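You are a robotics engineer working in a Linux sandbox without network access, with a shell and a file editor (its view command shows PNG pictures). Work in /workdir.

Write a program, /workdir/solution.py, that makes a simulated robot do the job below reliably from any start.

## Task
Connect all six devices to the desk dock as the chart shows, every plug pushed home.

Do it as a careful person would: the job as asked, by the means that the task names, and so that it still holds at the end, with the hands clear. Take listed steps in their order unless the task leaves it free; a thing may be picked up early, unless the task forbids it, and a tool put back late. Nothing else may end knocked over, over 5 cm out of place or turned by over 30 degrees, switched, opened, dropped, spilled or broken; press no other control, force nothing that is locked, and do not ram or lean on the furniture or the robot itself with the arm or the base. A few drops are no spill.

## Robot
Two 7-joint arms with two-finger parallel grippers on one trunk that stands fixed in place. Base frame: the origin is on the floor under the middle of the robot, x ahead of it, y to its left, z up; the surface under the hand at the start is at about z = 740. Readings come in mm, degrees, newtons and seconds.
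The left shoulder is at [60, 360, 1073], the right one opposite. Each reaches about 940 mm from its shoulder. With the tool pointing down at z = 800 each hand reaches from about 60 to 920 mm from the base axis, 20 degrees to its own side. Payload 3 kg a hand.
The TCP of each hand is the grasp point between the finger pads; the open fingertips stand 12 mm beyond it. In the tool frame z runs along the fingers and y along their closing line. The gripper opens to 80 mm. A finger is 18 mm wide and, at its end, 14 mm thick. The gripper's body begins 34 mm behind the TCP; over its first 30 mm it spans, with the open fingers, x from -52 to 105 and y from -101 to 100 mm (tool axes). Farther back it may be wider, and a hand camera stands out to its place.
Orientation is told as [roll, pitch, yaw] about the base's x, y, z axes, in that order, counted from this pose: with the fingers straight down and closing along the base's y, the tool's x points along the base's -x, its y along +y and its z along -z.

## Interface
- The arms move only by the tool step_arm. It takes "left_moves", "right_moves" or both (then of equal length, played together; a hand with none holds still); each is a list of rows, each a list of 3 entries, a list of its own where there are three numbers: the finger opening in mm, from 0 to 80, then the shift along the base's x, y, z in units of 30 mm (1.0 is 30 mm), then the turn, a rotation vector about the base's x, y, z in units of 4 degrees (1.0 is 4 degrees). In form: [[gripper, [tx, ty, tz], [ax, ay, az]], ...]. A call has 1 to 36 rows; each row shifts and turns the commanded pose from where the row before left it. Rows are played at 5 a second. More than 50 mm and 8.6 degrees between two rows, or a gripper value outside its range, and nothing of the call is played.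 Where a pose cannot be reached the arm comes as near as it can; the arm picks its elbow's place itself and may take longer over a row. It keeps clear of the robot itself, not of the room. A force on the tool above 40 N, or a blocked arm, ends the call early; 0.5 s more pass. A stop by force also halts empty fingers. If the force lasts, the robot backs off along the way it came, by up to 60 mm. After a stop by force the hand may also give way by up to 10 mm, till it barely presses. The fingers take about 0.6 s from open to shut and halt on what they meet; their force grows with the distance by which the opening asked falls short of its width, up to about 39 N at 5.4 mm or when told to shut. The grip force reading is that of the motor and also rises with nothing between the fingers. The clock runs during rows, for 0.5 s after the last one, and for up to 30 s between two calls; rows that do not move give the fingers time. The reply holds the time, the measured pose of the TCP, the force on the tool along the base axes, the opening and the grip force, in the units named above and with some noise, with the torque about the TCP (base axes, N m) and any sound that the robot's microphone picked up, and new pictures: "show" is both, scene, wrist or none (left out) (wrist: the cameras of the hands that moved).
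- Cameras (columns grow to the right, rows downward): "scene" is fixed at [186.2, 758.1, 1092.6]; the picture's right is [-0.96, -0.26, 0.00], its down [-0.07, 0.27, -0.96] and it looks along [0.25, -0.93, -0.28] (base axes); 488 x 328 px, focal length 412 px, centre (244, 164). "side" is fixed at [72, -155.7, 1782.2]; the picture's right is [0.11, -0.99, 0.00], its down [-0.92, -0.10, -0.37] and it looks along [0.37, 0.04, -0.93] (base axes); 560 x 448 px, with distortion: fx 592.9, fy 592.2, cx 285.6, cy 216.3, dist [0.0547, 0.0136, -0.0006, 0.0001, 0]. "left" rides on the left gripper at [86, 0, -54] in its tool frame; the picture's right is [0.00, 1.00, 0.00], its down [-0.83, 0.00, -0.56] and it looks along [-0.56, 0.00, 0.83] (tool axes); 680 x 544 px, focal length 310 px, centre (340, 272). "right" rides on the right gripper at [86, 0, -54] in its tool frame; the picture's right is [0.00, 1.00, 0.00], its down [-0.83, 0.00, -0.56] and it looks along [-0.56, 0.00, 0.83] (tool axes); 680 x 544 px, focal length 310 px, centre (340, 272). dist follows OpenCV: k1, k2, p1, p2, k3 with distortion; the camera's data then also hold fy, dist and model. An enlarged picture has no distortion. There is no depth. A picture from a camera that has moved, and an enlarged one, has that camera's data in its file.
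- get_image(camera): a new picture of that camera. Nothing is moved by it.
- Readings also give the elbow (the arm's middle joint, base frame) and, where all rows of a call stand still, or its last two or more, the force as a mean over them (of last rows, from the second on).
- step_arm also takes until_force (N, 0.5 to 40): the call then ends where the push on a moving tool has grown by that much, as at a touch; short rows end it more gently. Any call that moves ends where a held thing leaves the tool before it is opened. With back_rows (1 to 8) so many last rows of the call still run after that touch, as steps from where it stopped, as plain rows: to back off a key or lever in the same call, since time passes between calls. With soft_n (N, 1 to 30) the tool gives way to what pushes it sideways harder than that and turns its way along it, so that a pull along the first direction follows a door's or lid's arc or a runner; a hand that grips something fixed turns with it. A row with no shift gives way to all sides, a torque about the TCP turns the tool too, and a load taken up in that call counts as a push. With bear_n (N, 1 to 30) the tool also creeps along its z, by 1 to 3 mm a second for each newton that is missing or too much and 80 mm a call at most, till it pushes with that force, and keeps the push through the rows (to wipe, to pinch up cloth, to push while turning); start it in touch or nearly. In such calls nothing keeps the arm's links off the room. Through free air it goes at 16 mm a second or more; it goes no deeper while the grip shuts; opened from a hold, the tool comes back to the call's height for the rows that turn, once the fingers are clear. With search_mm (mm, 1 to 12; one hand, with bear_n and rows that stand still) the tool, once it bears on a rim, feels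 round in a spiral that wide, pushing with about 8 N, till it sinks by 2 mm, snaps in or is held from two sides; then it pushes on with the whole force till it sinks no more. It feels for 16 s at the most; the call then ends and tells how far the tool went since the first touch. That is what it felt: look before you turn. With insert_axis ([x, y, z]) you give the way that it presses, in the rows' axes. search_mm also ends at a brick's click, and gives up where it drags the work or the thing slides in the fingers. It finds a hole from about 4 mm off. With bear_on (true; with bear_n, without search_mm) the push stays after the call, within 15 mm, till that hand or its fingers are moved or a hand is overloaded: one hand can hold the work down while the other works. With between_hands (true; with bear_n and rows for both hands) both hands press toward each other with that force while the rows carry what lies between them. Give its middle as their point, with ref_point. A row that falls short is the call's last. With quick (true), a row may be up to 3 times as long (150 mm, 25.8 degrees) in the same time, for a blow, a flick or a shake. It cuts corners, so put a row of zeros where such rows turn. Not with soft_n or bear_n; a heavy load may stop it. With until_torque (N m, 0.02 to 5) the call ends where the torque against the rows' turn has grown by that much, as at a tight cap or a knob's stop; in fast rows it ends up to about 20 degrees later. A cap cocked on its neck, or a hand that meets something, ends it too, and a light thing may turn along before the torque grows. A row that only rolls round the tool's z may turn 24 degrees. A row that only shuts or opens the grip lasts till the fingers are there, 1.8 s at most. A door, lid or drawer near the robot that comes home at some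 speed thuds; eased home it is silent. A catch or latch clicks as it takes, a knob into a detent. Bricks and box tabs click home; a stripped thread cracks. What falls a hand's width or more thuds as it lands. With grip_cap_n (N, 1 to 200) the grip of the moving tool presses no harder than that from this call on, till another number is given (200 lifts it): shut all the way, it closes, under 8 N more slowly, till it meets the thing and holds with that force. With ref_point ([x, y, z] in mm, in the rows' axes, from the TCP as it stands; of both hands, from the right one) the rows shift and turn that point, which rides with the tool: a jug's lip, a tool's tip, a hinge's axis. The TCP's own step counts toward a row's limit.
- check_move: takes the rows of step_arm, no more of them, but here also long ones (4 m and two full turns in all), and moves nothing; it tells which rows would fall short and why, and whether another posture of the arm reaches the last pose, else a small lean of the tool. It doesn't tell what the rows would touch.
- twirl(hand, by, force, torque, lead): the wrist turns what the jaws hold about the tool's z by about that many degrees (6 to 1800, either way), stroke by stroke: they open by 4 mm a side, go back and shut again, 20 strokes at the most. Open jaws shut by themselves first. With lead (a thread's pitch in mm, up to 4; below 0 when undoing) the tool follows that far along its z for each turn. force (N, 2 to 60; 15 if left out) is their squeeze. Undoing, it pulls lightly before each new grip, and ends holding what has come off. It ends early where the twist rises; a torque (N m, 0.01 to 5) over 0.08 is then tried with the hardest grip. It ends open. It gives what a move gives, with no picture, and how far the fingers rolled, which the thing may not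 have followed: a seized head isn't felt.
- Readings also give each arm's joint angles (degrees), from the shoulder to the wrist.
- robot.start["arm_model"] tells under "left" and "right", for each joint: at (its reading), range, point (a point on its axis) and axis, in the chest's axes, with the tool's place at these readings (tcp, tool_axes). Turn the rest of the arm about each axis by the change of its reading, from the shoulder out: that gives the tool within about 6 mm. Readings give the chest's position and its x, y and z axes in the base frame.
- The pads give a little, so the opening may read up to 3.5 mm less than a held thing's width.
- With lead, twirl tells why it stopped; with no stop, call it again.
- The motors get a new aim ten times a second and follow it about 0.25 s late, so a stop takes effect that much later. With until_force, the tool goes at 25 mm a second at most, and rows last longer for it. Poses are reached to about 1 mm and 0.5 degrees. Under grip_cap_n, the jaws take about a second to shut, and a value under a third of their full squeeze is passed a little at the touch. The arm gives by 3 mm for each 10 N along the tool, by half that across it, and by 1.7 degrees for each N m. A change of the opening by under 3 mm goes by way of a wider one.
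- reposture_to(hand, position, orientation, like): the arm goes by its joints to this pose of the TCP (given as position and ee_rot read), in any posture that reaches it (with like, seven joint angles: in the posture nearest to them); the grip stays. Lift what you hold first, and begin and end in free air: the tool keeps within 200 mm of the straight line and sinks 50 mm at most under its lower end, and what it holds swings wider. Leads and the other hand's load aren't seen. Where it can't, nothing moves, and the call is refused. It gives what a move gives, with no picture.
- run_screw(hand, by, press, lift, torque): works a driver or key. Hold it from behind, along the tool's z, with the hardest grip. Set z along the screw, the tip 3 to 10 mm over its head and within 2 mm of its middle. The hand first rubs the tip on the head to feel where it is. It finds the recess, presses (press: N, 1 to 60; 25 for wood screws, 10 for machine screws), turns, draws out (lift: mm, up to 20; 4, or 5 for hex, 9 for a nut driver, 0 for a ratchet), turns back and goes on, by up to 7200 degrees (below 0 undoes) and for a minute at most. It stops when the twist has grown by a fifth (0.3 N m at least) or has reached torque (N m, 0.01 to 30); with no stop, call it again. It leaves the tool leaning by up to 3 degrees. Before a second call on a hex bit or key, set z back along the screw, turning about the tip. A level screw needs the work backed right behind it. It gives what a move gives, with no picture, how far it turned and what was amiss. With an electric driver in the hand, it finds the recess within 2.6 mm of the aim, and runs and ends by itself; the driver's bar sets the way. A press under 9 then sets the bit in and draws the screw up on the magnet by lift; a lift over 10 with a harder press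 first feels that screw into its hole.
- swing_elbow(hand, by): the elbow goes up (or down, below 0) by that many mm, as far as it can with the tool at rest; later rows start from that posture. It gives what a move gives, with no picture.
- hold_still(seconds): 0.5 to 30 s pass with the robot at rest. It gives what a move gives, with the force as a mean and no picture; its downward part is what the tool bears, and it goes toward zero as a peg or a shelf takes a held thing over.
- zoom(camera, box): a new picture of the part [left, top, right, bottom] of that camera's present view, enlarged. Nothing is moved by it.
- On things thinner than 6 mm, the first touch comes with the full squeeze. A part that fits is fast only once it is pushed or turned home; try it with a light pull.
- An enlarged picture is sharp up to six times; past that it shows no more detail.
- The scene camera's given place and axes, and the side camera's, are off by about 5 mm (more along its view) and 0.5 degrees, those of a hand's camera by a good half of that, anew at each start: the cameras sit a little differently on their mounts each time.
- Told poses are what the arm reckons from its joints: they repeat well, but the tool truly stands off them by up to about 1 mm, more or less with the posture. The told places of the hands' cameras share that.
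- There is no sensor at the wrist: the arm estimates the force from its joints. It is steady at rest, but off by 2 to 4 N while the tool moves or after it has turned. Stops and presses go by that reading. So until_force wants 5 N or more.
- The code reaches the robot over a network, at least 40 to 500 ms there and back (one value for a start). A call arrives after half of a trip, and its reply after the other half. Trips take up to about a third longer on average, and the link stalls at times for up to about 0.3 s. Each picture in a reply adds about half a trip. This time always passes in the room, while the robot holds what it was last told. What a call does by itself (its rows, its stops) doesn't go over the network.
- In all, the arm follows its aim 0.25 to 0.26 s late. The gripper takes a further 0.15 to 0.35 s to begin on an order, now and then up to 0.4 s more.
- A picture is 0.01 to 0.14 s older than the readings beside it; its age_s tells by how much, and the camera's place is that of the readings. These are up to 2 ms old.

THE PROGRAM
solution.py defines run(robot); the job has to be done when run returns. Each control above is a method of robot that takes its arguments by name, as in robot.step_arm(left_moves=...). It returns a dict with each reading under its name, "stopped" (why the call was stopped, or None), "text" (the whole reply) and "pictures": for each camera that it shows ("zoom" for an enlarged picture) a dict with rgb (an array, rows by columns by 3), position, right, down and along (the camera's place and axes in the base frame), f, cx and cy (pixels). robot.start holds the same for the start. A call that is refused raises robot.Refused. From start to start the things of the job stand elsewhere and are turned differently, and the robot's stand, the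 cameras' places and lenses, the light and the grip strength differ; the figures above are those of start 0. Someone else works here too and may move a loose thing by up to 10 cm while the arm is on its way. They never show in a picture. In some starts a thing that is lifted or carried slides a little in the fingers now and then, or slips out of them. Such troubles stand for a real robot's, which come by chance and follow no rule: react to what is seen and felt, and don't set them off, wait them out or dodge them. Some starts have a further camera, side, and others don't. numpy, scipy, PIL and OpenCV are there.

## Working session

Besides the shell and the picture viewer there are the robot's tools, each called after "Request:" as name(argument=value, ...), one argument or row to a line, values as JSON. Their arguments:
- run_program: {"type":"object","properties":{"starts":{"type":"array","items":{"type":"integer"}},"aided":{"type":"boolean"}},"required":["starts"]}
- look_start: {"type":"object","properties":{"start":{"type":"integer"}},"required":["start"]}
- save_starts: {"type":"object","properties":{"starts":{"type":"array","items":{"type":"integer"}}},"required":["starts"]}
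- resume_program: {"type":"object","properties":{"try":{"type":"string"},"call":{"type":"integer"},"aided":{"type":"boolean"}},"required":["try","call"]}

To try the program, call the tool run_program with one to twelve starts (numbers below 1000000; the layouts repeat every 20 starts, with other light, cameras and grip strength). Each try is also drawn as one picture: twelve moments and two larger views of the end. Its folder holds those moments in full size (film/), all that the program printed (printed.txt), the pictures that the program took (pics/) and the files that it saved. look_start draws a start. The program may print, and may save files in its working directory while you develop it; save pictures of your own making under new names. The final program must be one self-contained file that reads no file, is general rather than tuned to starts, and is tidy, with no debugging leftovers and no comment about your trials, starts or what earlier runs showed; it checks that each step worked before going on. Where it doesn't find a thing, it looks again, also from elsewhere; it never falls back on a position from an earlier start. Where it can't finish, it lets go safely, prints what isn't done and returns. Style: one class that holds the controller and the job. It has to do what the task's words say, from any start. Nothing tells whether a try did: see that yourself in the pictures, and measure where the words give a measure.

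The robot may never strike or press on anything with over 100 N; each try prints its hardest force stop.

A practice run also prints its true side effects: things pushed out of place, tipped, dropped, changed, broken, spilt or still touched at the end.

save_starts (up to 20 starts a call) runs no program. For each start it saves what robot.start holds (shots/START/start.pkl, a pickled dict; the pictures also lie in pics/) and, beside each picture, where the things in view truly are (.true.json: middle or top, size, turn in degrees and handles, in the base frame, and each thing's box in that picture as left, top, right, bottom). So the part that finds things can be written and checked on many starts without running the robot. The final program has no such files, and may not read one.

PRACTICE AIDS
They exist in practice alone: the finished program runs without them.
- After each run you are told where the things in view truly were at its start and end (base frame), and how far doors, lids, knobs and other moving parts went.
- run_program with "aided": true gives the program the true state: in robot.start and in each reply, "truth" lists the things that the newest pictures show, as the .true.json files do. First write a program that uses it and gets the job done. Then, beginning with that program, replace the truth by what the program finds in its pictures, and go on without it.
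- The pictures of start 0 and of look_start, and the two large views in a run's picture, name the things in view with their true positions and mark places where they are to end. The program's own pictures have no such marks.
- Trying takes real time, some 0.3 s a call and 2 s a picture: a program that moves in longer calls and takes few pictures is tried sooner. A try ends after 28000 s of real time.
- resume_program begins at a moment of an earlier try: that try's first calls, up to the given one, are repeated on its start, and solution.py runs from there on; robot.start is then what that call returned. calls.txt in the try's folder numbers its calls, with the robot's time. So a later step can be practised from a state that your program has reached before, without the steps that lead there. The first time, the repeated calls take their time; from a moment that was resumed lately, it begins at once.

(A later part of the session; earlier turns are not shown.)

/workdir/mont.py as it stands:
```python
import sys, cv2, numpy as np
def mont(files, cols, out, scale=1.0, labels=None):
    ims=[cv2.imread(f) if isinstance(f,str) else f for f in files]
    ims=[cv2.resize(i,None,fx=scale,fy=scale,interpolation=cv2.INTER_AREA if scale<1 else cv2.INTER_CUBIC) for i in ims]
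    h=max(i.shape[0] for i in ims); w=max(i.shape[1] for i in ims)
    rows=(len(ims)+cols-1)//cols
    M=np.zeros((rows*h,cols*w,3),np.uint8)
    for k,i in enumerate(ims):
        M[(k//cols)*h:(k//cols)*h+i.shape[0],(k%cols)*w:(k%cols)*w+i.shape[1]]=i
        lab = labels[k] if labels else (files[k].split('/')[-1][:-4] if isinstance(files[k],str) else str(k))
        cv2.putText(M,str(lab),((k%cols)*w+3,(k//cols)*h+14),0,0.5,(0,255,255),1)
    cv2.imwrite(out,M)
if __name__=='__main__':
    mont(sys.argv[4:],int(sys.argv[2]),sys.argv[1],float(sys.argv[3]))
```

```bash
cd /workdir; ls; ls dev; wc -l dev/*.py; cat dev/p1.py
```

```text
dev
mont.py
pics
runs
shots
solution.py
start0
v
ba.py
c1.py
c2.py
cal.pkl
dv.py
e1.py
e2.py
e3.py
e4.py
e5.py
e6.py
e7.py
e8.py
e9.py
geo.py
k2.py
k3.py
kin.py
lib.py
meas.py
p1.py
poses.pkl
see.py
t1.py
t2.py
t3.py
t4.py
t5.py
t6.py
t7.py
vall.py
vx.py
   42 dev/ba.py
   10 dev/c1.py
   19 dev/c2.py
   21 dev/dv.py
   16 dev/e1.py
   26 dev/e2.py
   23 dev/e3.py
   28 dev/e4.py
   34 dev/e5.py
   17 dev/e6.py
   21 dev/e7.py
   21 dev/e8.py
   21 dev/e9.py
   18 dev/geo.py
   18 dev/k2.py
   14 dev/k3.py
   29 dev/kin.py
   70 dev/lib.py
   32 dev/meas.py
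  464 dev/p1.py
  273 dev/see.py
   10 dev/t1.py
   20 dev/t2.py
   13 dev/t3.py
   31 dev/t4.py
   31 dev/t5.py
   23 dev/t6.py
   26 dev/t7.py
   12 dev/vall.py
   13 dev/vx.py
 1396 total
"""Connects six devices to a desk dock with two arms and their hand cameras.

Lengths are in mm, angles in degrees. A thing's pose is (x, y, yaw) of the middle of its front on
the desk: for a device the face with the port, for a plug the end of its body that carries the tip.
A hand's pose is (position, rotation matrix); its lean is how far it tilts back toward the robot.
"""
import itertools
from types import SimpleNamespace as Thing

import cv2
import numpy as np
from scipy.optimize import linear_sum_assignment
from scipy.spatial import ConvexHull
from scipy.spatial.transform import Rotation

DESK = 740.
AHEAD, LEFT, UP = np.eye(3)
HANDS = {'left': 1, 'right': -1}

# Colours are tones: log brightness, redness and yellowness, counted from the grey of the fingers.
TONE = np.float32([[1 / 3, 1 / 3, 1 / 3], [1, -1, 0], [0, 1, -1]])
WOOD = Thing(tone=(-.75, .26, .37), spread=(.5, .06, .1))

# The chart: each lead, the device that it serves, its plug and the outline of its ports.
LEADS = {
    'black': Thing(device='power bank', width=12, height=11, tip=9, port=(8., 8.),
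                   tone=(-1.45, .05, .03), spread=(.35, .07, .09)),
    'blue': Thing(device='drive', width=16, height=11, tip=9, port=(14.6, 7.),
                  tone=(-.8, -.42, -.5), spread=(.5, .2, .2)),
    'yellow': Thing(device='router', width=16, height=14, tip=13, port=(14.4, 10.6),
                    tone=(-.5, .21, 1.3), spread=(.5, .1, .33)),
    'white': Thing(device='projector', width=20, height=11, tip=9, port=(16.6, 7.),
                   tone=(-.1, .05, .08), spread=(.3, .06, .08)),
    'red': Thing(device='microphone', width=12, height=11, tip=7, port=(10.9, 5.1),
                 tone=(-1.1, 1.15, .14), spread=(.5, .33, .16)),
    'green': Thing(device='speaker', width=12, height=11, tip=14, port=(6., 6.),
                   tone=(-1.05, -.55, .58), spread=(.5, .24, .2))}
BODY, BOOT = 28., 9.
PORT_HEIGHT, BAR_HEIGHT = 29., 10.5
DOCK_PORTS = (95., 57., 19., -19., -57., -95.)

# Width, depth, height, tone of the top, and parts that stand out (x0, x1, y0, y1, z0, z1, radius).
DEVICES = {
    'dock': (236, 84, 62, (-1.05, .04, .03), []),
    'speaker': (70, 78, 116, (-.25, .29, .1), [(-4, 0, -28, 28, 48, 106, 1)]),
    'projector': (72, 92, 78, (-.15, .08, .19), [(-6, 0, -32, -2, 42, 72, 1)]),
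    'drive': (48, 94, 118, (-1.46, .05, .05), []),
    'power bank': (66, 84, 62, (-.5, .03, .03), []),
    'router': (72, 84, 132, (0, .04, .07), [(68, 76, 18, 26, 132, 198, 3), (68, 76, -26, -18, 132, 198, 3)]),
    'microphone': (66, 72, 54, (-1.6, .06, .05), [(14.5, 57.5, -21.5, 21.5, 80, 176, 21.4)])}

# The hand as convex parts in the tool frame; the y of a finger's parts counts from its pad.
FINGER = [np.array([(x, y, z) for x in (-9, 9) for y, z in ((0, 11.7), (14, 11.7), (0, -6), (14.5, -6))]),
          np.array([(x, y, z) for x in (-11, 11) for y, z in ((8, -7), (16, -7), (17, -36), (44, -29), (44, -36))])]
PALM = [np.array(list(itertools.product((-23, 23), (-101, 101), (-35, -100)))),
        np.array(list(itertools.product((-52, -23), (-15, 15), (-45, -82)))),
        np.array([(x, y, z) for y in (-22, 22) for x, z in ((88, -48), (105, -69), (85, -95), (23, -95), (23, -72))]),
        np.array(list(itertools.product((-50, 50), (-50, 50), (-100, -260))))]
PAD_EDGES = np.array([[[9, 9.6, 8.2], [9, 9.6, -5.9]], [[9, 8.45, -6.05], [-9, 8.45, -6.1]],
                      [[-9, 8.45, -5.7], [-9, .4, -5.55]], [[7.5, 9.7, 10.6], [7, .3, 10.6]]])
PAD_MIDDLE = np.array([9., 4., -3.])
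FINGER_GREY = np.array([(9, y, z) for y, z in ((12, 4), (12, 0), (12, -3), (15, -9), (18, -12), (21, -15))])


def heading(yaw):
    return np.array([np.cos(np.radians(yaw)), np.sin(np.radians(yaw)), 0.])


def tool_axes(roll, pitch, yaw):
    return Rotation.from_euler('xyz', [roll, pitch, yaw], degrees=True).as_matrix() * [-1, 1, -1]


def stance(position, lean, yaw=0.):
    return np.array(position, float), tool_axes(0, -lean, yaw)


def lean_of(pose):
    return np.degrees(np.arcsin(-pose[1][2, 0]))


def moved(pose, shift):
    return pose[0] + shift, pose[1]


def placed(points, poses):
    """Points of a thing's own frame in the base frame, one set for each pose."""
    poses = np.atleast_2d(poses)
    c, s = np.cos(np.radians(poses[:, 2:])), np.sin(np.radians(poses[:, 2:]))
    x, y, z = np.reshape(points, (-1, 3)).T
    return np.stack([poses[:, :1] + c * x - s * y, poses[:, 1:2] + s * x + c * y, DESK + z + 0 * c], -1)


def spot(pose, x, y, z):
    return placed([x, y, z], pose)[0, 0]


def local(points, pose):
    return (points - [pose[0], pose[1], DESK]) @ np.array([heading(pose[2]), heading(pose[2] + 90), UP]).T


def block(x0, x1, y0, y1, z0, z1, radius):
    low, high = np.array([x0, y0, z0], float), np.array([x1, y1, z1], float)
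    return Thing(middle=(low + high) / 2, half=(high - low) / 2, radius=radius)


def corners(box):
    return box.middle + box.half * np.array(list(itertools.product((-1, 1), repeat=3)))


def skin(box, pitch):
    """Points spread over a rounded box."""
    grid = np.stack(np.meshgrid(*[np.linspace(-h, h, int(2 * h / pitch) + 2) for h in box.half]), -1)
    points = grid[(np.abs(grid) >= box.half - 1e-6).any(-1)]
    core = np.clip(points, box.radius - box.half, box.half - box.radius)
    return box.middle + core + box.radius * (points - core) / np.linalg.norm(points - core, axis=1, keepdims=True)


def outline(box, eye, count=8):
    """The silhouette of a rounded box as seen from eye: points and their outward normals."""
    core, points, normals = box.half - box.radius, [], []
    for k, sign in itertools.product(range(3), itertools.product((-1, 1), repeat=2)):
        across = [(k + 1) % 3, (k + 2) % 3]
        corner = box.middle[across] + core[across] * sign
        a, b = corner - eye[across]
        if core[k] >= 1 and a * b * sign[0] * sign[1] < 0:
            line, normal = np.zeros((2, count, 3))
            line[:, across], line[:, k] = corner, box.middle[k] + core[k] * np.linspace(-1, 1, count)
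            normal[:, across] = np.abs([b, a]) * sign / np.hypot(a, b)
            points.append(line + box.radius * normal)
            normals.append(normal)
    return np.reshape(points, (-1, 3)), np.reshape(normals, (-1, 3))


def project(view, points):
    q = (points - view.eye) @ view.axes.T
    return view.centre + view.f * q[..., :2] / np.maximum(q[..., 2:], 1.) - .5


def sample(image, pixels):
    return cv2.remap(image, pixels.astype(np.float32), None, cv2.INTER_LINEAR)


def softened(view, image, size, place):
    """The image blurred to suit details of that size in mm at that place."""
    return cv2.GaussianBlur(image, (0, 0), max(.6 * size * view.f / np.linalg.norm(view.eye - place), .3))


def visible(view, points, things, margin=0.):
    """Which points are in the picture and behind neither the hand nor one of the things."""
    seen = sample(view.clear, project(view, points)) > .99
    for thing in things:
        start = local(view.eye, thing.pose)
        way = local(points, thing.pose) - start + 1e-6
        for box in thing.boxes:
            a, b = ((box.middle + side * (box.half + margin) - start) / way for side in (-1, 1))
            near, far = np.minimum(a, b).max(-1), np.maximum(a, b).min(-1)
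            seen &= ~((near < far) & (near < .99) & (far > 0))
    return seen


def likeness(tones, tone, spread):
    return np.exp(-.5 * (((tones - np.float32(tone)) / np.float32(spread)) ** 2).sum(-1))


def level(area, height, cell):
    x, y = np.mgrid[area[0]:area[1]:cell, area[2]:area[3]:cell]
    return np.stack([x, y, np.full_like(x, DESK + height)], -1)


def climb(score, start, steps, reach=2, rounds=2):
    """Maximises a score, which takes many candidates at once, on ever finer grids."""
    grid = np.array(list(itertools.product(*[range(-reach, reach + 1) if step else [0] for step in steps])))
    grid, best = grid[np.argsort(np.abs(grid).sum(1), kind='stable')], np.array(start, float)
    for k in range(rounds):
        tried = best + grid * np.array(steps) / 2 ** k
        values = score(tried)
        best = tried[np.argmax(values)]
    return best, values.max()


def on_finger(points, side, opening):
    return (points + LEFT * opening / 2) * [1, side, 1]


class DockJob:
    def __init__(self, robot):
        self.robot, self.state = robot, robot.start
        self.opening = dict.fromkeys(HANDS, 80.)
        self.load = dict.fromkeys(HANDS)
        self.mount, self.grey = {}, {}
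        self.finger_planes, self.palm_planes = ([np.unique(ConvexHull(part).equations.round(4), axis=0)
                                                 for part in parts] for parts in (FINGER, PALM))
        self.devices = {name: self.new_device(name) for name in DEVICES}
        self.dock = self.devices['dock']
        self.rail = self.middle = None
        self.ports, self.plugs = [], []
        self.cables = np.zeros((0, 3))

    # ------------------------------------------------------------------ the things on the desk

    @staticmethod
    def new_device(name):
        width, depth, height, tone, parts = DEVICES[name]
        boxes = [block(0, depth, -width / 2, width / 2, 0, height, 4.)] + [block(*part) for part in parts]
        return Thing(name=name, width=width, depth=depth, height=height, tone=tone, boxes=boxes, pose=None,
                     seated=False, skin=np.vstack([skin(box, 5.) for box in boxes]))

    @staticmethod
    def new_plug(colour, pose, axis=None):
        lead = LEADS[colour]
        w, h = lead.width / 2, lead.height / 2
        z = h if axis is None else axis
        boxes = [block(-BODY, 0, -w, w, z - h, z + h, 1.8), block(-BODY - BOOT, -BODY, -3.5, 3.5, z - 3.5, z + 3.5, 1),
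                 block(0, lead.tip, 3 - w, w - 3, z - 3, z + 3, 1)]
        return Thing(colour=colour, lead=lead, pose=np.array(pose, float), boxes=boxes,
                     skin=np.vstack([skin(box, 3.) for box in boxes]))

    @staticmethod
    def port_pose(port):
        return np.r_[spot(port.device.pose, 0, port.offset, 0)[:2], port.device.pose[2]]

    def standing(self, but=None):
        return [device for device in self.devices.values() if device.pose is not None and device is not but]

    def plugged(self):
        return [self.new_plug(port.colour, self.port_pose(port), PORT_HEIGHT) for port in self.ports if port.filled]

    def obstacles(self, *but):
        """Points on everything that the hand has to keep clear of."""
        things = [thing for thing in self.standing() + self.plugs + self.plugged()
                  if not any(thing is other for other in but)]
        clouds = [placed(thing.skin, thing.pose)[0] for thing in things]
        if self.rail is not None:
            across, along = (a.reshape(-1, 1) for a in np.mgrid[-225:226:10, 0:390:10])
            chart = across * LEFT + along * (.57 * AHEAD + .82 * UP)
            rail = skin(block(0, 9, -460, 460, 40, 50, 1), 8.)
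            clouds.append(np.vstack([chart, rail]) + [self.rail, self.middle, DESK])
        return np.vstack(clouds + [np.zeros((0, 3))])

    def clearance(self, poses, opening, cloud, load=None):
        """The least distance of the hand, and of what it holds, from the cloud over these poses."""
        least = 30.
        for position, axes in poses:
            near = (cloud[np.abs(cloud - position - 30 * UP).max(1) < 220] - position) @ axes
            folded = np.c_[near[:, 0], np.abs(near[:, 1]) - opening / 2, near[:, 2]]
            parts = [(folded, p) for p in self.finger_planes] + [(near, p) for p in self.palm_planes]
            for points, planes in parts + ([(near, load.planes)] if load else []):
                least = min(least, (planes[:, :3] @ points.T + planes[:, 3:]).max(0).min(initial=least))
        return least

    # ------------------------------------------------------------------ pictures

    def look(self, hand, target=None, zoom=1):
        """A picture from the hand's camera, enlarged about target if asked, with its place put right."""
        if target is None:
            picture = self.robot.get_image(camera=hand)['pictures'][hand]
        else:
            position, axes = self.pose(hand)
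            x, y, z = (target - position) @ axes - [86, 0, -54]
            middle = np.array([340, 272]) + 310 * np.array([y, -.827 * x - .563 * z]) / (.827 * z - .563 * x)
            size = np.array([5, 4]) * round(136 / zoom)
            corner = np.clip(middle - size / 2, 0, [680, 544] - size).astype(int)
            picture = self.robot.zoom(camera=hand, box=[*corner.tolist(), *(corner + size).tolist()])['pictures']['zoom']
        u, _, v = np.linalg.svd(np.array([picture[k] for k in ('right', 'down', 'along')], float))
        view = Thing(hand=hand, rgb=picture['rgb'], eye=np.array(picture['position'], float), axes=u @ v, f=picture['f'],
                     centre=np.array([picture['cx'], picture['cy']]), pose=self.pose(hand),
                     opening=self.state[hand + '_gripper_width'], load=self.load[hand])
        return self.develop(view)

    def develop(self, view):
        hand, (tcp, axes) = view.hand, view.pose
        tones = np.log(cv2.GaussianBlur(view.rgb.astype(np.float32), (0, 0), .6) + 4) @ TONE.T
        if hand not in self.mount:
            self.mount[hand] = self.mount_error(view, tones[..., 0])
        sight = (tcp - view.eye) / np.linalg.norm(tcp - view.eye)
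        view.eye = view.eye + axes @ self.mount[hand][:3]
        view.axes = view.axes @ Rotation.from_rotvec(sight * self.mount[hand][3], degrees=True).as_matrix().T
        if hand not in self.grey:
            spots = np.array([on_finger(FINGER_GREY, side, view.opening) for side in (-1, 1)])
            self.grey[hand] = np.median(sample(tones, project(view, tcp + spots @ axes.T)), (0, 1))
        view.tones = tones - self.grey[hand]
        view.clear, view.shares = np.ones(tones.shape[:2], np.float32), None
        parts = [on_finger(part, side, view.opening) for part in FINGER for side in (-1, 1)]
        for part in parts + [np.maximum(PALM[0], [-99, -999, -60])] + ([view.load.corners] if view.load else []):
            hull = cv2.convexHull(project(view, tcp + part @ axes.T).round().astype(np.int32))
            cv2.fillConvexPoly(view.clear, hull, 0)
        view.clear = cv2.erode(view.clear, np.ones((7, 7), np.uint8))
        return view

    @staticmethod
    def mount_error(view, brightness):
        """How the camera sits off its told place (shift, roll), from the edges of the finger pads."""
        tcp, axes = view.pose
        points, inward = [], []
        for side, (a, b) in itertools.product((-1, 1), PAD_EDGES):
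            line = tcp + on_finger(np.vstack([np.linspace(a, b, 10)[1:-1], PAD_MIDDLE]), side, view.opening) @ axes.T
            pixels = project(view, line)
            normal = (pixels[-2] - pixels[0])[::-1] * [1, -1]
            points.append(line[:-1])
            inward += [normal * np.sign(normal @ (pixels[-1] - pixels[0])) / np.linalg.norm(normal)] * 8
        points, inward = np.vstack(points), np.array(inward)
        swing = np.radians(np.cross((tcp - view.eye) / np.linalg.norm(tcp - view.eye), points - tcp))
        weights, error = np.tile(np.repeat([1, 1, .5, .5], 8), 2), np.zeros(4)
        for gap, steps, reach, rounds in ((3., (1.5, 1.5, 1.5, 0), 7, 1), (1., (.4, .4, .4, .2), 2, 4)):
            soft = cv2.GaussianBlur(brightness, (0, 0), gap * .6)

            def score(errors):
                pixels = project(view, points - errors[:, None, :3] @ axes.T - errors[:, None, 3:] * swing)
                return (sample(soft, pixels - gap * inward) - sample(soft, pixels + gap * inward)) @ weights
            error, _ = climb(score, error, steps, reach, rounds)
        return error

    @staticmethod
    def share(view, colour):
        """For each pixel, how surely it shows that lead, or the desk, rather than something else."""
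        if view.shares is None:
            odds = {name: likeness(view.tones, kind.tone, kind.spread) ** .5 for name, kind in {**LEADS, 'wood': WOOD}.items()}
            total = sum(odds.values()) + .03
            view.shares = {name: odd / total for name, odd in odds.items()}
        return view.shares[colour]

    # ------------------------------------------------------------------ finding devices

    def fit_device(self, views, device, pose, gaps):
        """Moves the device's outline onto the edges in the pictures; gives its pose and the contrast."""
        others, quality = self.standing(device) + self.plugged(), 0.
        boxes = [box for box in device.boxes if box.half.min() > 10]
        for gap in gaps:
            seen = []
            for view in views:
                soft = softened(view, view.tones, gap, spot(pose, 0, 0, device.height / 2)) * np.float32([1, 2, 2])
                for box in boxes:
                    points, normals = outline(box, local(view.eye, pose), 10)
                    own = Thing(pose=pose, boxes=[other for other in boxes if other is not box])
                    use = visible(view, placed(points, pose), others + [own])[0]
                    if use.sum() >= 5:
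                        seen.append((view, soft, (points - gap * normals)[use], (points + gap * normals)[use]))
            if not seen:
                return pose, 0.

            def score(poses):
                steps = [sample(soft, project(view, placed(inner, poses))) - sample(soft, project(view, placed(outer, poses)))
                         for view, soft, inner, outer in seen]
                return np.sqrt(np.linalg.norm(np.hstack(steps), axis=-1)).mean(1)
            pose, quality = climb(score, pose, np.array([.8, .8, 80 / max(device.width, device.depth)]) * gap)
        return pose, quality

    def find_device(self, views, device):
        """Searches the desk for a top of the device's colour and size; tells whether there is one."""
        cell, others = 3., self.standing(device)
        area = (400, 1000, -700, 650) if self.rail is None else (self.rail - 290, self.rail + 240, self.middle - 600, self.middle + 560)
        plane, votes, count = level(area, device.height, cell), 0., .3
        for view in views:
            seen = visible(view, plane, others)
            votes = votes + seen * likeness(sample(view.tones, project(view, plane)), device.tone, (.35, .06, .07))
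            count = count + seen
        chart = (votes / count).astype(np.float32)
        if self.rail is not None:
            chart[(plane[..., 0] > self.rail + 10) & (np.abs(plane[..., 1] - self.middle) < 200)] = 0
        for other in others:
            q = local(plane, other.pose)
            chart[(np.abs(q[..., 0] - other.depth / 2) < other.depth / 2) & (np.abs(q[..., 1]) < other.width / 2)] = 0
        reach = int(np.hypot(device.depth, device.width) / 2 / cell) + 6
        around, yaws, fits = level(np.array([-reach, reach + .5] * 2) * cell, 0, cell), np.arange(-48, 49, 6.), []
        for yaw in yaws:
            out = (np.abs(local(around, (0, 0, yaw))[..., :2]) - [device.depth / 2, device.width / 2]).max(-1)
            inside, ring = out < -cell / 2, (out > cell) & (out < 15)
            fits.append(cv2.filter2D(chart, -1, np.float32(inside / inside.sum() - ring / ring.sum()), borderType=cv2.BORDER_CONSTANT))
        fits, tried = np.array(fits), []
        for _ in range(4):
            k, i, j = np.unravel_index(np.argmax(fits), fits.shape)
            if tried and fits[k, i, j] < .7 * tried[0][2]:
                break
            pose = np.r_[plane[i, j, :2] - heading(yaws[k])[:2] * device.depth / 2, yaws[k]]
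            tried.append((*self.fit_device(views, device, pose, (5, 3, 1.5, 1)), fits[k, i, j]))
            fits[max(k - 2, 0):k + 3, max(i - 5, 0):i + 6, max(j - 5, 0):j + 6] = 0
        pose, device.quality, device.match = max(tried, key=lambda t: t[1] + .3 * t[2])
        if device.match < .22 or device.quality < .36:
            return False
        device.pose = pose
        return True

    def find_port(self, view, port, reach):
        """How far to the left of its supposed place the port is seen, and how clearly."""
        pose, half = self.port_pose(port), np.array(LEADS[port.colour].port) / 2
        if half[0] == half[1]:
            normals = np.array([heading(a)[:2] for a in range(0, 360, 15)])
            rim = normals * half
        else:
            along = np.linspace(-.6, .6, 6)
            rim = np.array([p for s in (-1, 1) for t in along for p in ((s, t), (t, s))])
            normals, rim = np.trunc(rim), rim * half
        rim, hole = (np.c_[np.zeros(len(rim)), rim - inset * normals + [0, PORT_HEIGHT]] for inset in (.3, 1.5))
        soft = softened(view, np.ascontiguousarray(view.tones[..., 0]), .3, spot(pose, 0, 0, PORT_HEIGHT))

        def score(shifts):
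            shifts = shifts[:, :1, None] * heading(pose[2] + 90) + shifts[:, 1:, None] * UP
            a, b = (project(view, placed(points, pose) + shifts) for points in (rim, hole))
            seen = sample(view.clear, a) > .99
            return (seen * np.tanh(3 * (sample(soft, a) - sample(soft, b)))).sum(1) / np.maximum(seen.sum(1), 14)
        grid = np.mgrid[-reach:reach + .01:.4, -4:4.01:.4].reshape(2, -1).T
        return climb(score, grid[np.argmax(score(grid))], (.15, .15), 2, 1)

    # ------------------------------------------------------------------ finding plugs

    def plug_score(self, views, plug, things, gap):
        """A batched score of poses near the plug's: its colour inside the outline and on the lead, not beyond."""
        axis, terms = plug.boxes[0].middle[2], []
        tail = np.array([(-BODY - d, 0, axis - d / 12) for d in (3, 6, 9, 12, 16, 20)])
        nose = np.array([(plug.lead.tip + d, 0, axis - d / 12) for d in (2, 5, 8, 11, 14, 17)])
        for view, soft in views:
            points, normals = outline(plug.boxes[0], local(view.eye, plug.pose), 6)
            inner, outer = np.vstack([points - gap * normals, tail]), np.vstack([points + gap * normals, nose])
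            weight = np.r_[np.ones(len(points)), np.full(len(tail), .6)]
            terms.append((view, soft, inner, outer, weight * visible(view, placed(inner, plug.pose), things)[0], weight.sum()))
        total = max(sum(term[4].sum() for term in terms), .8 * terms[0][5])

        def score(poses):
            return sum((sample(soft, project(view, placed(inner, poses))) - sample(soft, project(view, placed(outer, poses)))) @ weight
                       for view, soft, inner, outer, weight, _ in terms) / total
        return score

    def fit_plug(self, views, plug, things, gaps):
        for gap in gaps:
            soft = [(view, softened(view, self.share(view, plug.colour), gap * .6, spot(plug.pose, 0, 0, 0))) for view in views]
            plug.pose, plug.quality = climb(self.plug_score(soft, plug, things, gap), plug.pose, np.array([.7, .6, 2]) * gap)
        return plug

    def desk_chart(self, views, colour, plane, things):
        """The share of a colour over a level plane, mostly from the nearest view, and where it is seen."""
        votes, count = 0., 1e-9
        for view in views:
            weight = visible(view, plane, things, 2.) * (100 / np.linalg.norm(plane - view.eye, axis=-1)) ** 6
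            votes, count = votes + weight * sample(self.share(view, colour), project(view, plane)), count + weight
        return np.float32(votes / count), count > 1e-9

    def find_plugs(self, views, colour, area):
        """The loose plugs of that colour in the area, the clearest first."""
        cell, things, found = 1.5, self.standing() + self.plugged(), []
        plane = level(area, 6, cell)
        chart, _ = self.desk_chart(views, colour, plane, things)
        blobs = cv2.GaussianBlur(cv2.morphologyEx(chart, cv2.MORPH_OPEN, np.ones((5, 5), np.uint8)), (0, 0), 4)
        for _ in range(5):
            i, j = np.unravel_index(np.argmax(blobs), blobs.shape)
            if blobs[i, j] < .1:
                break
            place = plane[i, j]
            blobs[np.linalg.norm(plane - place, axis=-1) < 20] = 0
            near = [view for view in views if visible(view, place[None, None], things)[0, 0]] or views
            near = sorted(near, key=lambda view: np.linalg.norm(view.eye - place))[:2]
            soft = [(view, softened(view, self.share(view, colour), 1.5, place)) for view in near]
            plug, tried = self.new_plug(colour, (0, 0, 0)), []
            for yaw in range(-180, 180, 15):
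                plug.pose = np.r_[place[:2] + heading(yaw)[:2] * BODY / 2, yaw]
                tried.append(climb(self.plug_score(soft, plug, things, 2.5), plug.pose, (2.5, 2.5, 0), 3, 1))
            plug.pose = max(tried, key=lambda t: t[1])[0]
            found.append(self.fit_plug(near, plug, things, (2.5, 1.5, 1, 2)[:3]))
            plug.quality = self.plug_score(soft, plug, things, 2.5)(plug.pose[None])[0]
        kept = []
        for plug in sorted(found, key=lambda plug: -plug.quality):
            middle = spot(plug.pose, -BODY / 2, 0, 0)
            if all(np.linalg.norm(middle - spot(other.pose, -BODY / 2, 0, 0)) > 18 for other in kept):
                kept.append(plug)
        return kept
```

```bash
cd /workdir/dev; cat dv.py; echo ------; cat t7.py; echo ------; cat lib.py; echo -----; cat e9.py; ls ../runs | head -60
```

```text
import pickle,sys,time,functools,os,glob
sys.path.insert(0,'/workdir')
from mont import mont
exec(open('/workdir/dev/p1.py').read()+(open('/workdir/dev/p2.py').read() if os.path.exists('/workdir/dev/p2.py') else ''))
np.set_printoptions(suppress=True,precision=2,linewidth=200)
def raw(run,n):
    d=pickle.load(open(f'/workdir/runs/{run}/x_{n}.pkl','rb'))
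    u,_,vt=np.linalg.svd(np.array([d['right'],d['down'],d['along']],float))
    return Thing(rgb=d['rgb'],eye=np.array(d['position'],float),axes=u@vt,f=d['f'],centre=np.array([d['cx'],d['cy']]),pose=(d['tcp'],d['R']),opening=d['w'],truth=d['truth'],hand=d['cam'],load=None)
def gam(im,g=0.7): return np.ascontiguousarray((255*(np.clip(im,0,255)/255.)**g).astype(np.uint8))
def newjob(): return DockJob(Thing(start={}))
def draw(v,things,im=None,sc=1):
    if im is None: im=cv2.resize(gam(v.rgb[:,:,::-1]),None,fx=sc,fy=sc,interpolation=cv2.INTER_CUBIC)
    for t in things:
        if t.pose is None: continue
        for b in (t.boxes if hasattr(t,'name') else t.boxes[:2]):
            p,n=outline(b,local(v.eye,t.pose),2)
            for e in p.reshape(-1,2,3):
                u=(project(v,placed(e,t.pose))[0]+.5)*sc-.5
                if np.abs(u).max()<3000: cv2.line(im,tuple((u[0]*16).astype(int)),tuple((u[1]*16).astype(int)),(255,0,255),1,cv2.LINE_AA,4)
    return im
------
from dv import *
E={}
for s in map(int,sys.argv[1:]):
    t=time.time(); run=f's{s}'; J=newjob(); vs=[J.develop(raw(run,n)) for n in('topl','ovl','topr','ovr')]; o=[]
    for k,d in J.devices.items():
        ok=J.find_device(vs,d); o.append(f'{d.match:.2f},{d.quality:.2f}' if d.match<.4 or d.quality<.48 else '')
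        if k=='dock': J.rail=d.pose[0]+92; J.middle=d.pose[1]
    t1=time.time(); T={}
    for v in vs:
        for u in v.truth:
            if u['name'].endswith('plug'): T[tuple(u['centre'])]=u
    A=[]
    for c in LEADS:
        n=1 if c=='black' else 2
        F=J.find_plugs(vs,c,(J.rail-390,J.rail,J.middle-590,J.middle+540))
        o.append(c[:3]+' '+' '.join(f'{f.quality:.2f}' for f in F[n-1:n+1]))
        for f in F[:n]:
            A.append(f)
            mid=f.pose[:2]+heading(f.pose[2])[:2]*(f.lead.tip-BODY-9)/2
            u=min([u for u in T.values() if u['name'].startswith(c)],key=lambda u:np.linalg.norm(u['centre'][:2]-mid))
            e=np.r_[(mid-u['centre'][:2]),f.pose[2]-u['yaw']-90]
            if np.abs(e[:2]).max()<30: E.setdefault(c,[]).append(np.r_[e,f.quality])
            elif c!='white': o.append('MISS')
    print(s,*o,round(t1-t,1),round(time.time()-t1,1),sep='|')
    pickle.dump(({k:d.pose for k,d in J.devices.items()},[(f.colour,f.pose) for f in A]),open(f'/workdir/runs/s{s}/all.pkl','wb'))
for k,e in E.items(): print(k,len(e),np.mean(e,0),np.std(e,0),np.abs(e).max(0),np.min(e,0)[3])
------
import numpy as np, pickle, cv2
from scipy.spatial.transform import Rotation as Rot
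R0 = np.diag([-1., 1., -1.])
def rpy(r, p, y):
    return Rot.from_euler('xyz', [r, p, y], degrees=True).as_matrix() @ R0
class Ctl:
    def __init__(s, robot):
        s.r = robot; s.last = robot.start; s.n = 0
        s.grip = {h: min(80., s.last[h + '_gripper_width']) for h in ('left', 'right')}
        s.log = []
    def pose(s, h):
        return np.array(s.last[h + '_position']), rpy(*s.last[h + '_ee_rot'])
    def rows(s, h, p, R, n, g):
        p0, Ra = s.pose(h)
        dp = (np.array(p) - p0) / n / 30; dr = Rot.from_matrix(R @ Ra.T).as_rotvec(degrees=True) / n / 4
        return [[float(g), dp.tolist(), dr.tolist()] for _ in range(n)]
    def move(s, tg, step=40., rstep=7., still=0, **kw):
        n = 1
        for h, (p, R, g) in tg.items():
            p0, Ra = s.pose(h)
            n = max(n, int(np.ceil(np.linalg.norm(np.array(p) - p0) / step)), int(np.ceil(np.degrees(Rot.from_matrix(R @ Ra.T).magnitude()) / rstep)))
        a = {}
        for h, (p, R, g) in tg.items():
            if g is not None: s.grip[h] = g
            a[h + '_moves'] = s.rows(h, p, R, n, s.grip[h]) + [[float(s.grip[h]), [0, 0, 0], [0, 0, 0]]] * still
        s.last = s.r.step_arm(**a, **kw)
        for h, (p, R, g) in tg.items():
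            p1, R1 = s.pose(h)
            if not getattr(s,'quiet',0) or np.linalg.norm(p1 - p) > 4: print('move', h, np.round(p, 1), 'got', p1, s.last[h + '_ee_rot'], 'F', s.last[h + '_wrist_force'], 'w', s.last[h + '_gripper_width'], 't', s.last['time'], s.last['stopped'], 'q', s.last[h + '_joint angles'])
            if s.extra(): print("   ", s.extra())
        return s.last
    def go(s, h, p, R, g=None, **kw):
        return s.move({h: (p, R, g)}, **kw)
    def shot(s, cam, name, box=None):
        r = s.r.get_image(camera=cam) if box is None else s.r.zoom(camera=cam, box=[int(b) for b in box])
        pic = list(r['pictures'].values())[0]
        d = dict(pic); d['name'] = name; d['cam'] = cam; d['box'] = box
        if cam in ('left', 'right'):
            d['tcp'], d['R'] = s.pose(cam); d['w'] = s.last[cam + '_gripper_width']
        d['truth'] = r.get('truth')
        pickle.dump(d, open(f'x_{name}.pkl', 'wb'))
        if False: print({k: v for k, v in r.items() if k != 'pictures' and k != 'truth'}, {k: (v if k != 'rgb' else v.shape) for k, v in pic.items()})
        s.n += 1
        return d
    def cam(s, h):
        p, R = s.pose(h)
        A = np.array([[0, 1, 0], [-.8268, 0, -.5625], [-.5625, 0, .8268]]) @ R.T
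        return p + R @ np.array([86., 0, -54]), A
    def zoom_at(s, h, name, P, k):
        c, A = s.cam(h); q = A @ (np.array(P, float) - c)
        u, v = 340 + 309.6 * q[0] / q[2], 272 + 309.6 * q[1] / q[2]
        w, hh = int(round(680 / k / 5)) * 5, int(round(680 / k / 5)) * 4
        l = int(np.clip(u - w / 2, 0, 680 - w)); t = int(np.clip(v - hh / 2, 0, 544 - hh))
        return s.shot(h, name, [l, t, l + w, t + hh])
    def fine(s, h, p, R, n=4, tol=.2):
        for k in range(n):
            p0, Ra = s.pose(h)
            if np.linalg.norm(p0 - p) < tol and np.degrees(Rot.from_matrix(R @ Ra.T).magnitude()) < .3: break
            s.go(h, p, R, still=1)
    def extra(s):
        return [l for l in s.last['text'].split('\n') if not any(l.startswith(k) for k in ("time", "left_", "right_", "chest", "left joints", "right joints", "stops so"))]
    def true(s, h, name):
        r = s.r.get_image(camera=h)
        return [(t['centre'], t['yaw'] + 90, t['tilt']) for t in r['truth'] if t['name'] == name]
def hd(a): return np.array([np.cos(np.radians(a)), np.sin(np.radians(a)), 0])
Z = np.array([0, 0, 1.])
def shift(c, h, d, step=2., still=0, **kw):
    d = np.array(d, float); n = max(1, int(np.ceil(np.linalg.norm(d) / step)))
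    c.last = c.r.step_arm(**{h + '_moves': [[float(c.grip[h]), (d / n / 30).tolist(), [0, 0, 0]]] * n + [[float(c.grip[h]), [0, 0, 0], [0, 0, 0]]] * still}, **kw)
    return c.last
-----
def run(robot):
    c = Ctl(robot); c.quiet = 1
    def carry(h, face, yaw, back, top, d, turn):
        P = np.array([face[0], face[1], 740 + top - 20.]) + hd(yaw) * back; R = rpy(0, 0, yaw)
        c.go(h, P + Z * 110, R, 80, still=1); c.go(h, P + Z * 40, R, still=1); c.zoom_at(h, 'over' + h, P + Z * 20, 2)
        c.go(h, P, R, step=8, still=2); print('down', c.last['stopped'], c.last[h + '_wrist_force'])
        c.go(h, P, R, 0, still=5); print('grip', c.last[h + '_gripper_width'], c.last[h + '_grasp_force'], c.last[h + '_wrist_force'])
        c.go(h, P + Z * 70, R, step=15, still=4); print('up', c.last[h + '_mean force'], c.last[h + '_wrist_torque'], c.last[h + '_gripper_width'])
        c.shot('scene', 'held' + h)
        R = rpy(0, 0, yaw + turn); P = P + d
        c.go(h, P + Z * 70, R, step=20); c.go(h, P + Z * 8, R, step=15)
        c.go(h, P - Z * .5, R, step=3, still=3); print('set', c.last[h + '_mean force'], c.extra())
        c.go(h, P, R, 80, still=4); c.go(h, P + Z * 120, R)
    carry('left', [551.96, 318], -4.76, 35, 132, [-10, 80, 0], 35)
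    carry('right', [530, -460], 3, 45, 78, [10, -60, 0], -3)
    h = 'left'; R = rpy(0, -25, 0)
    c.go(h, [450, 120, 950], R, 0); c.go(h, [465, 120, 775], R, still=1)
    for k in range(9):
        shift(c, h, [10, 0, 0], 4, still=2); print(c.pose(h)[0], c.last[h + '_mean force'], c.extra())
        if c.last[h + '_mean force'][0] < -12: break
    shift(c, h, [-30, 0, 0], 10); c.go(h, [450, 120, 950], R); c.go(h, [550, 250, 1040], rpy(0, 20, 0), 80); c.shot(h, 'end')
002_start1
003_start1
004_start1
005_start1
006_start1
007_start20
007_start21
007_start22
007_start23
007_start24
007_start25
007_start26
007_start27
007_start28
007_start29
008_start30
008_start31
008_start32
008_start33
008_start34
008_start35
008_start36
008_start37
008_start38
008_start39
009_start1
010_start1
011_start1
012_start35
013_start1
s20
s21
s22
s23
s24
s25
s26
s27
s28
s29
s30
s31
s32
s33
s34
s35
s36
s37
s38
s39
```

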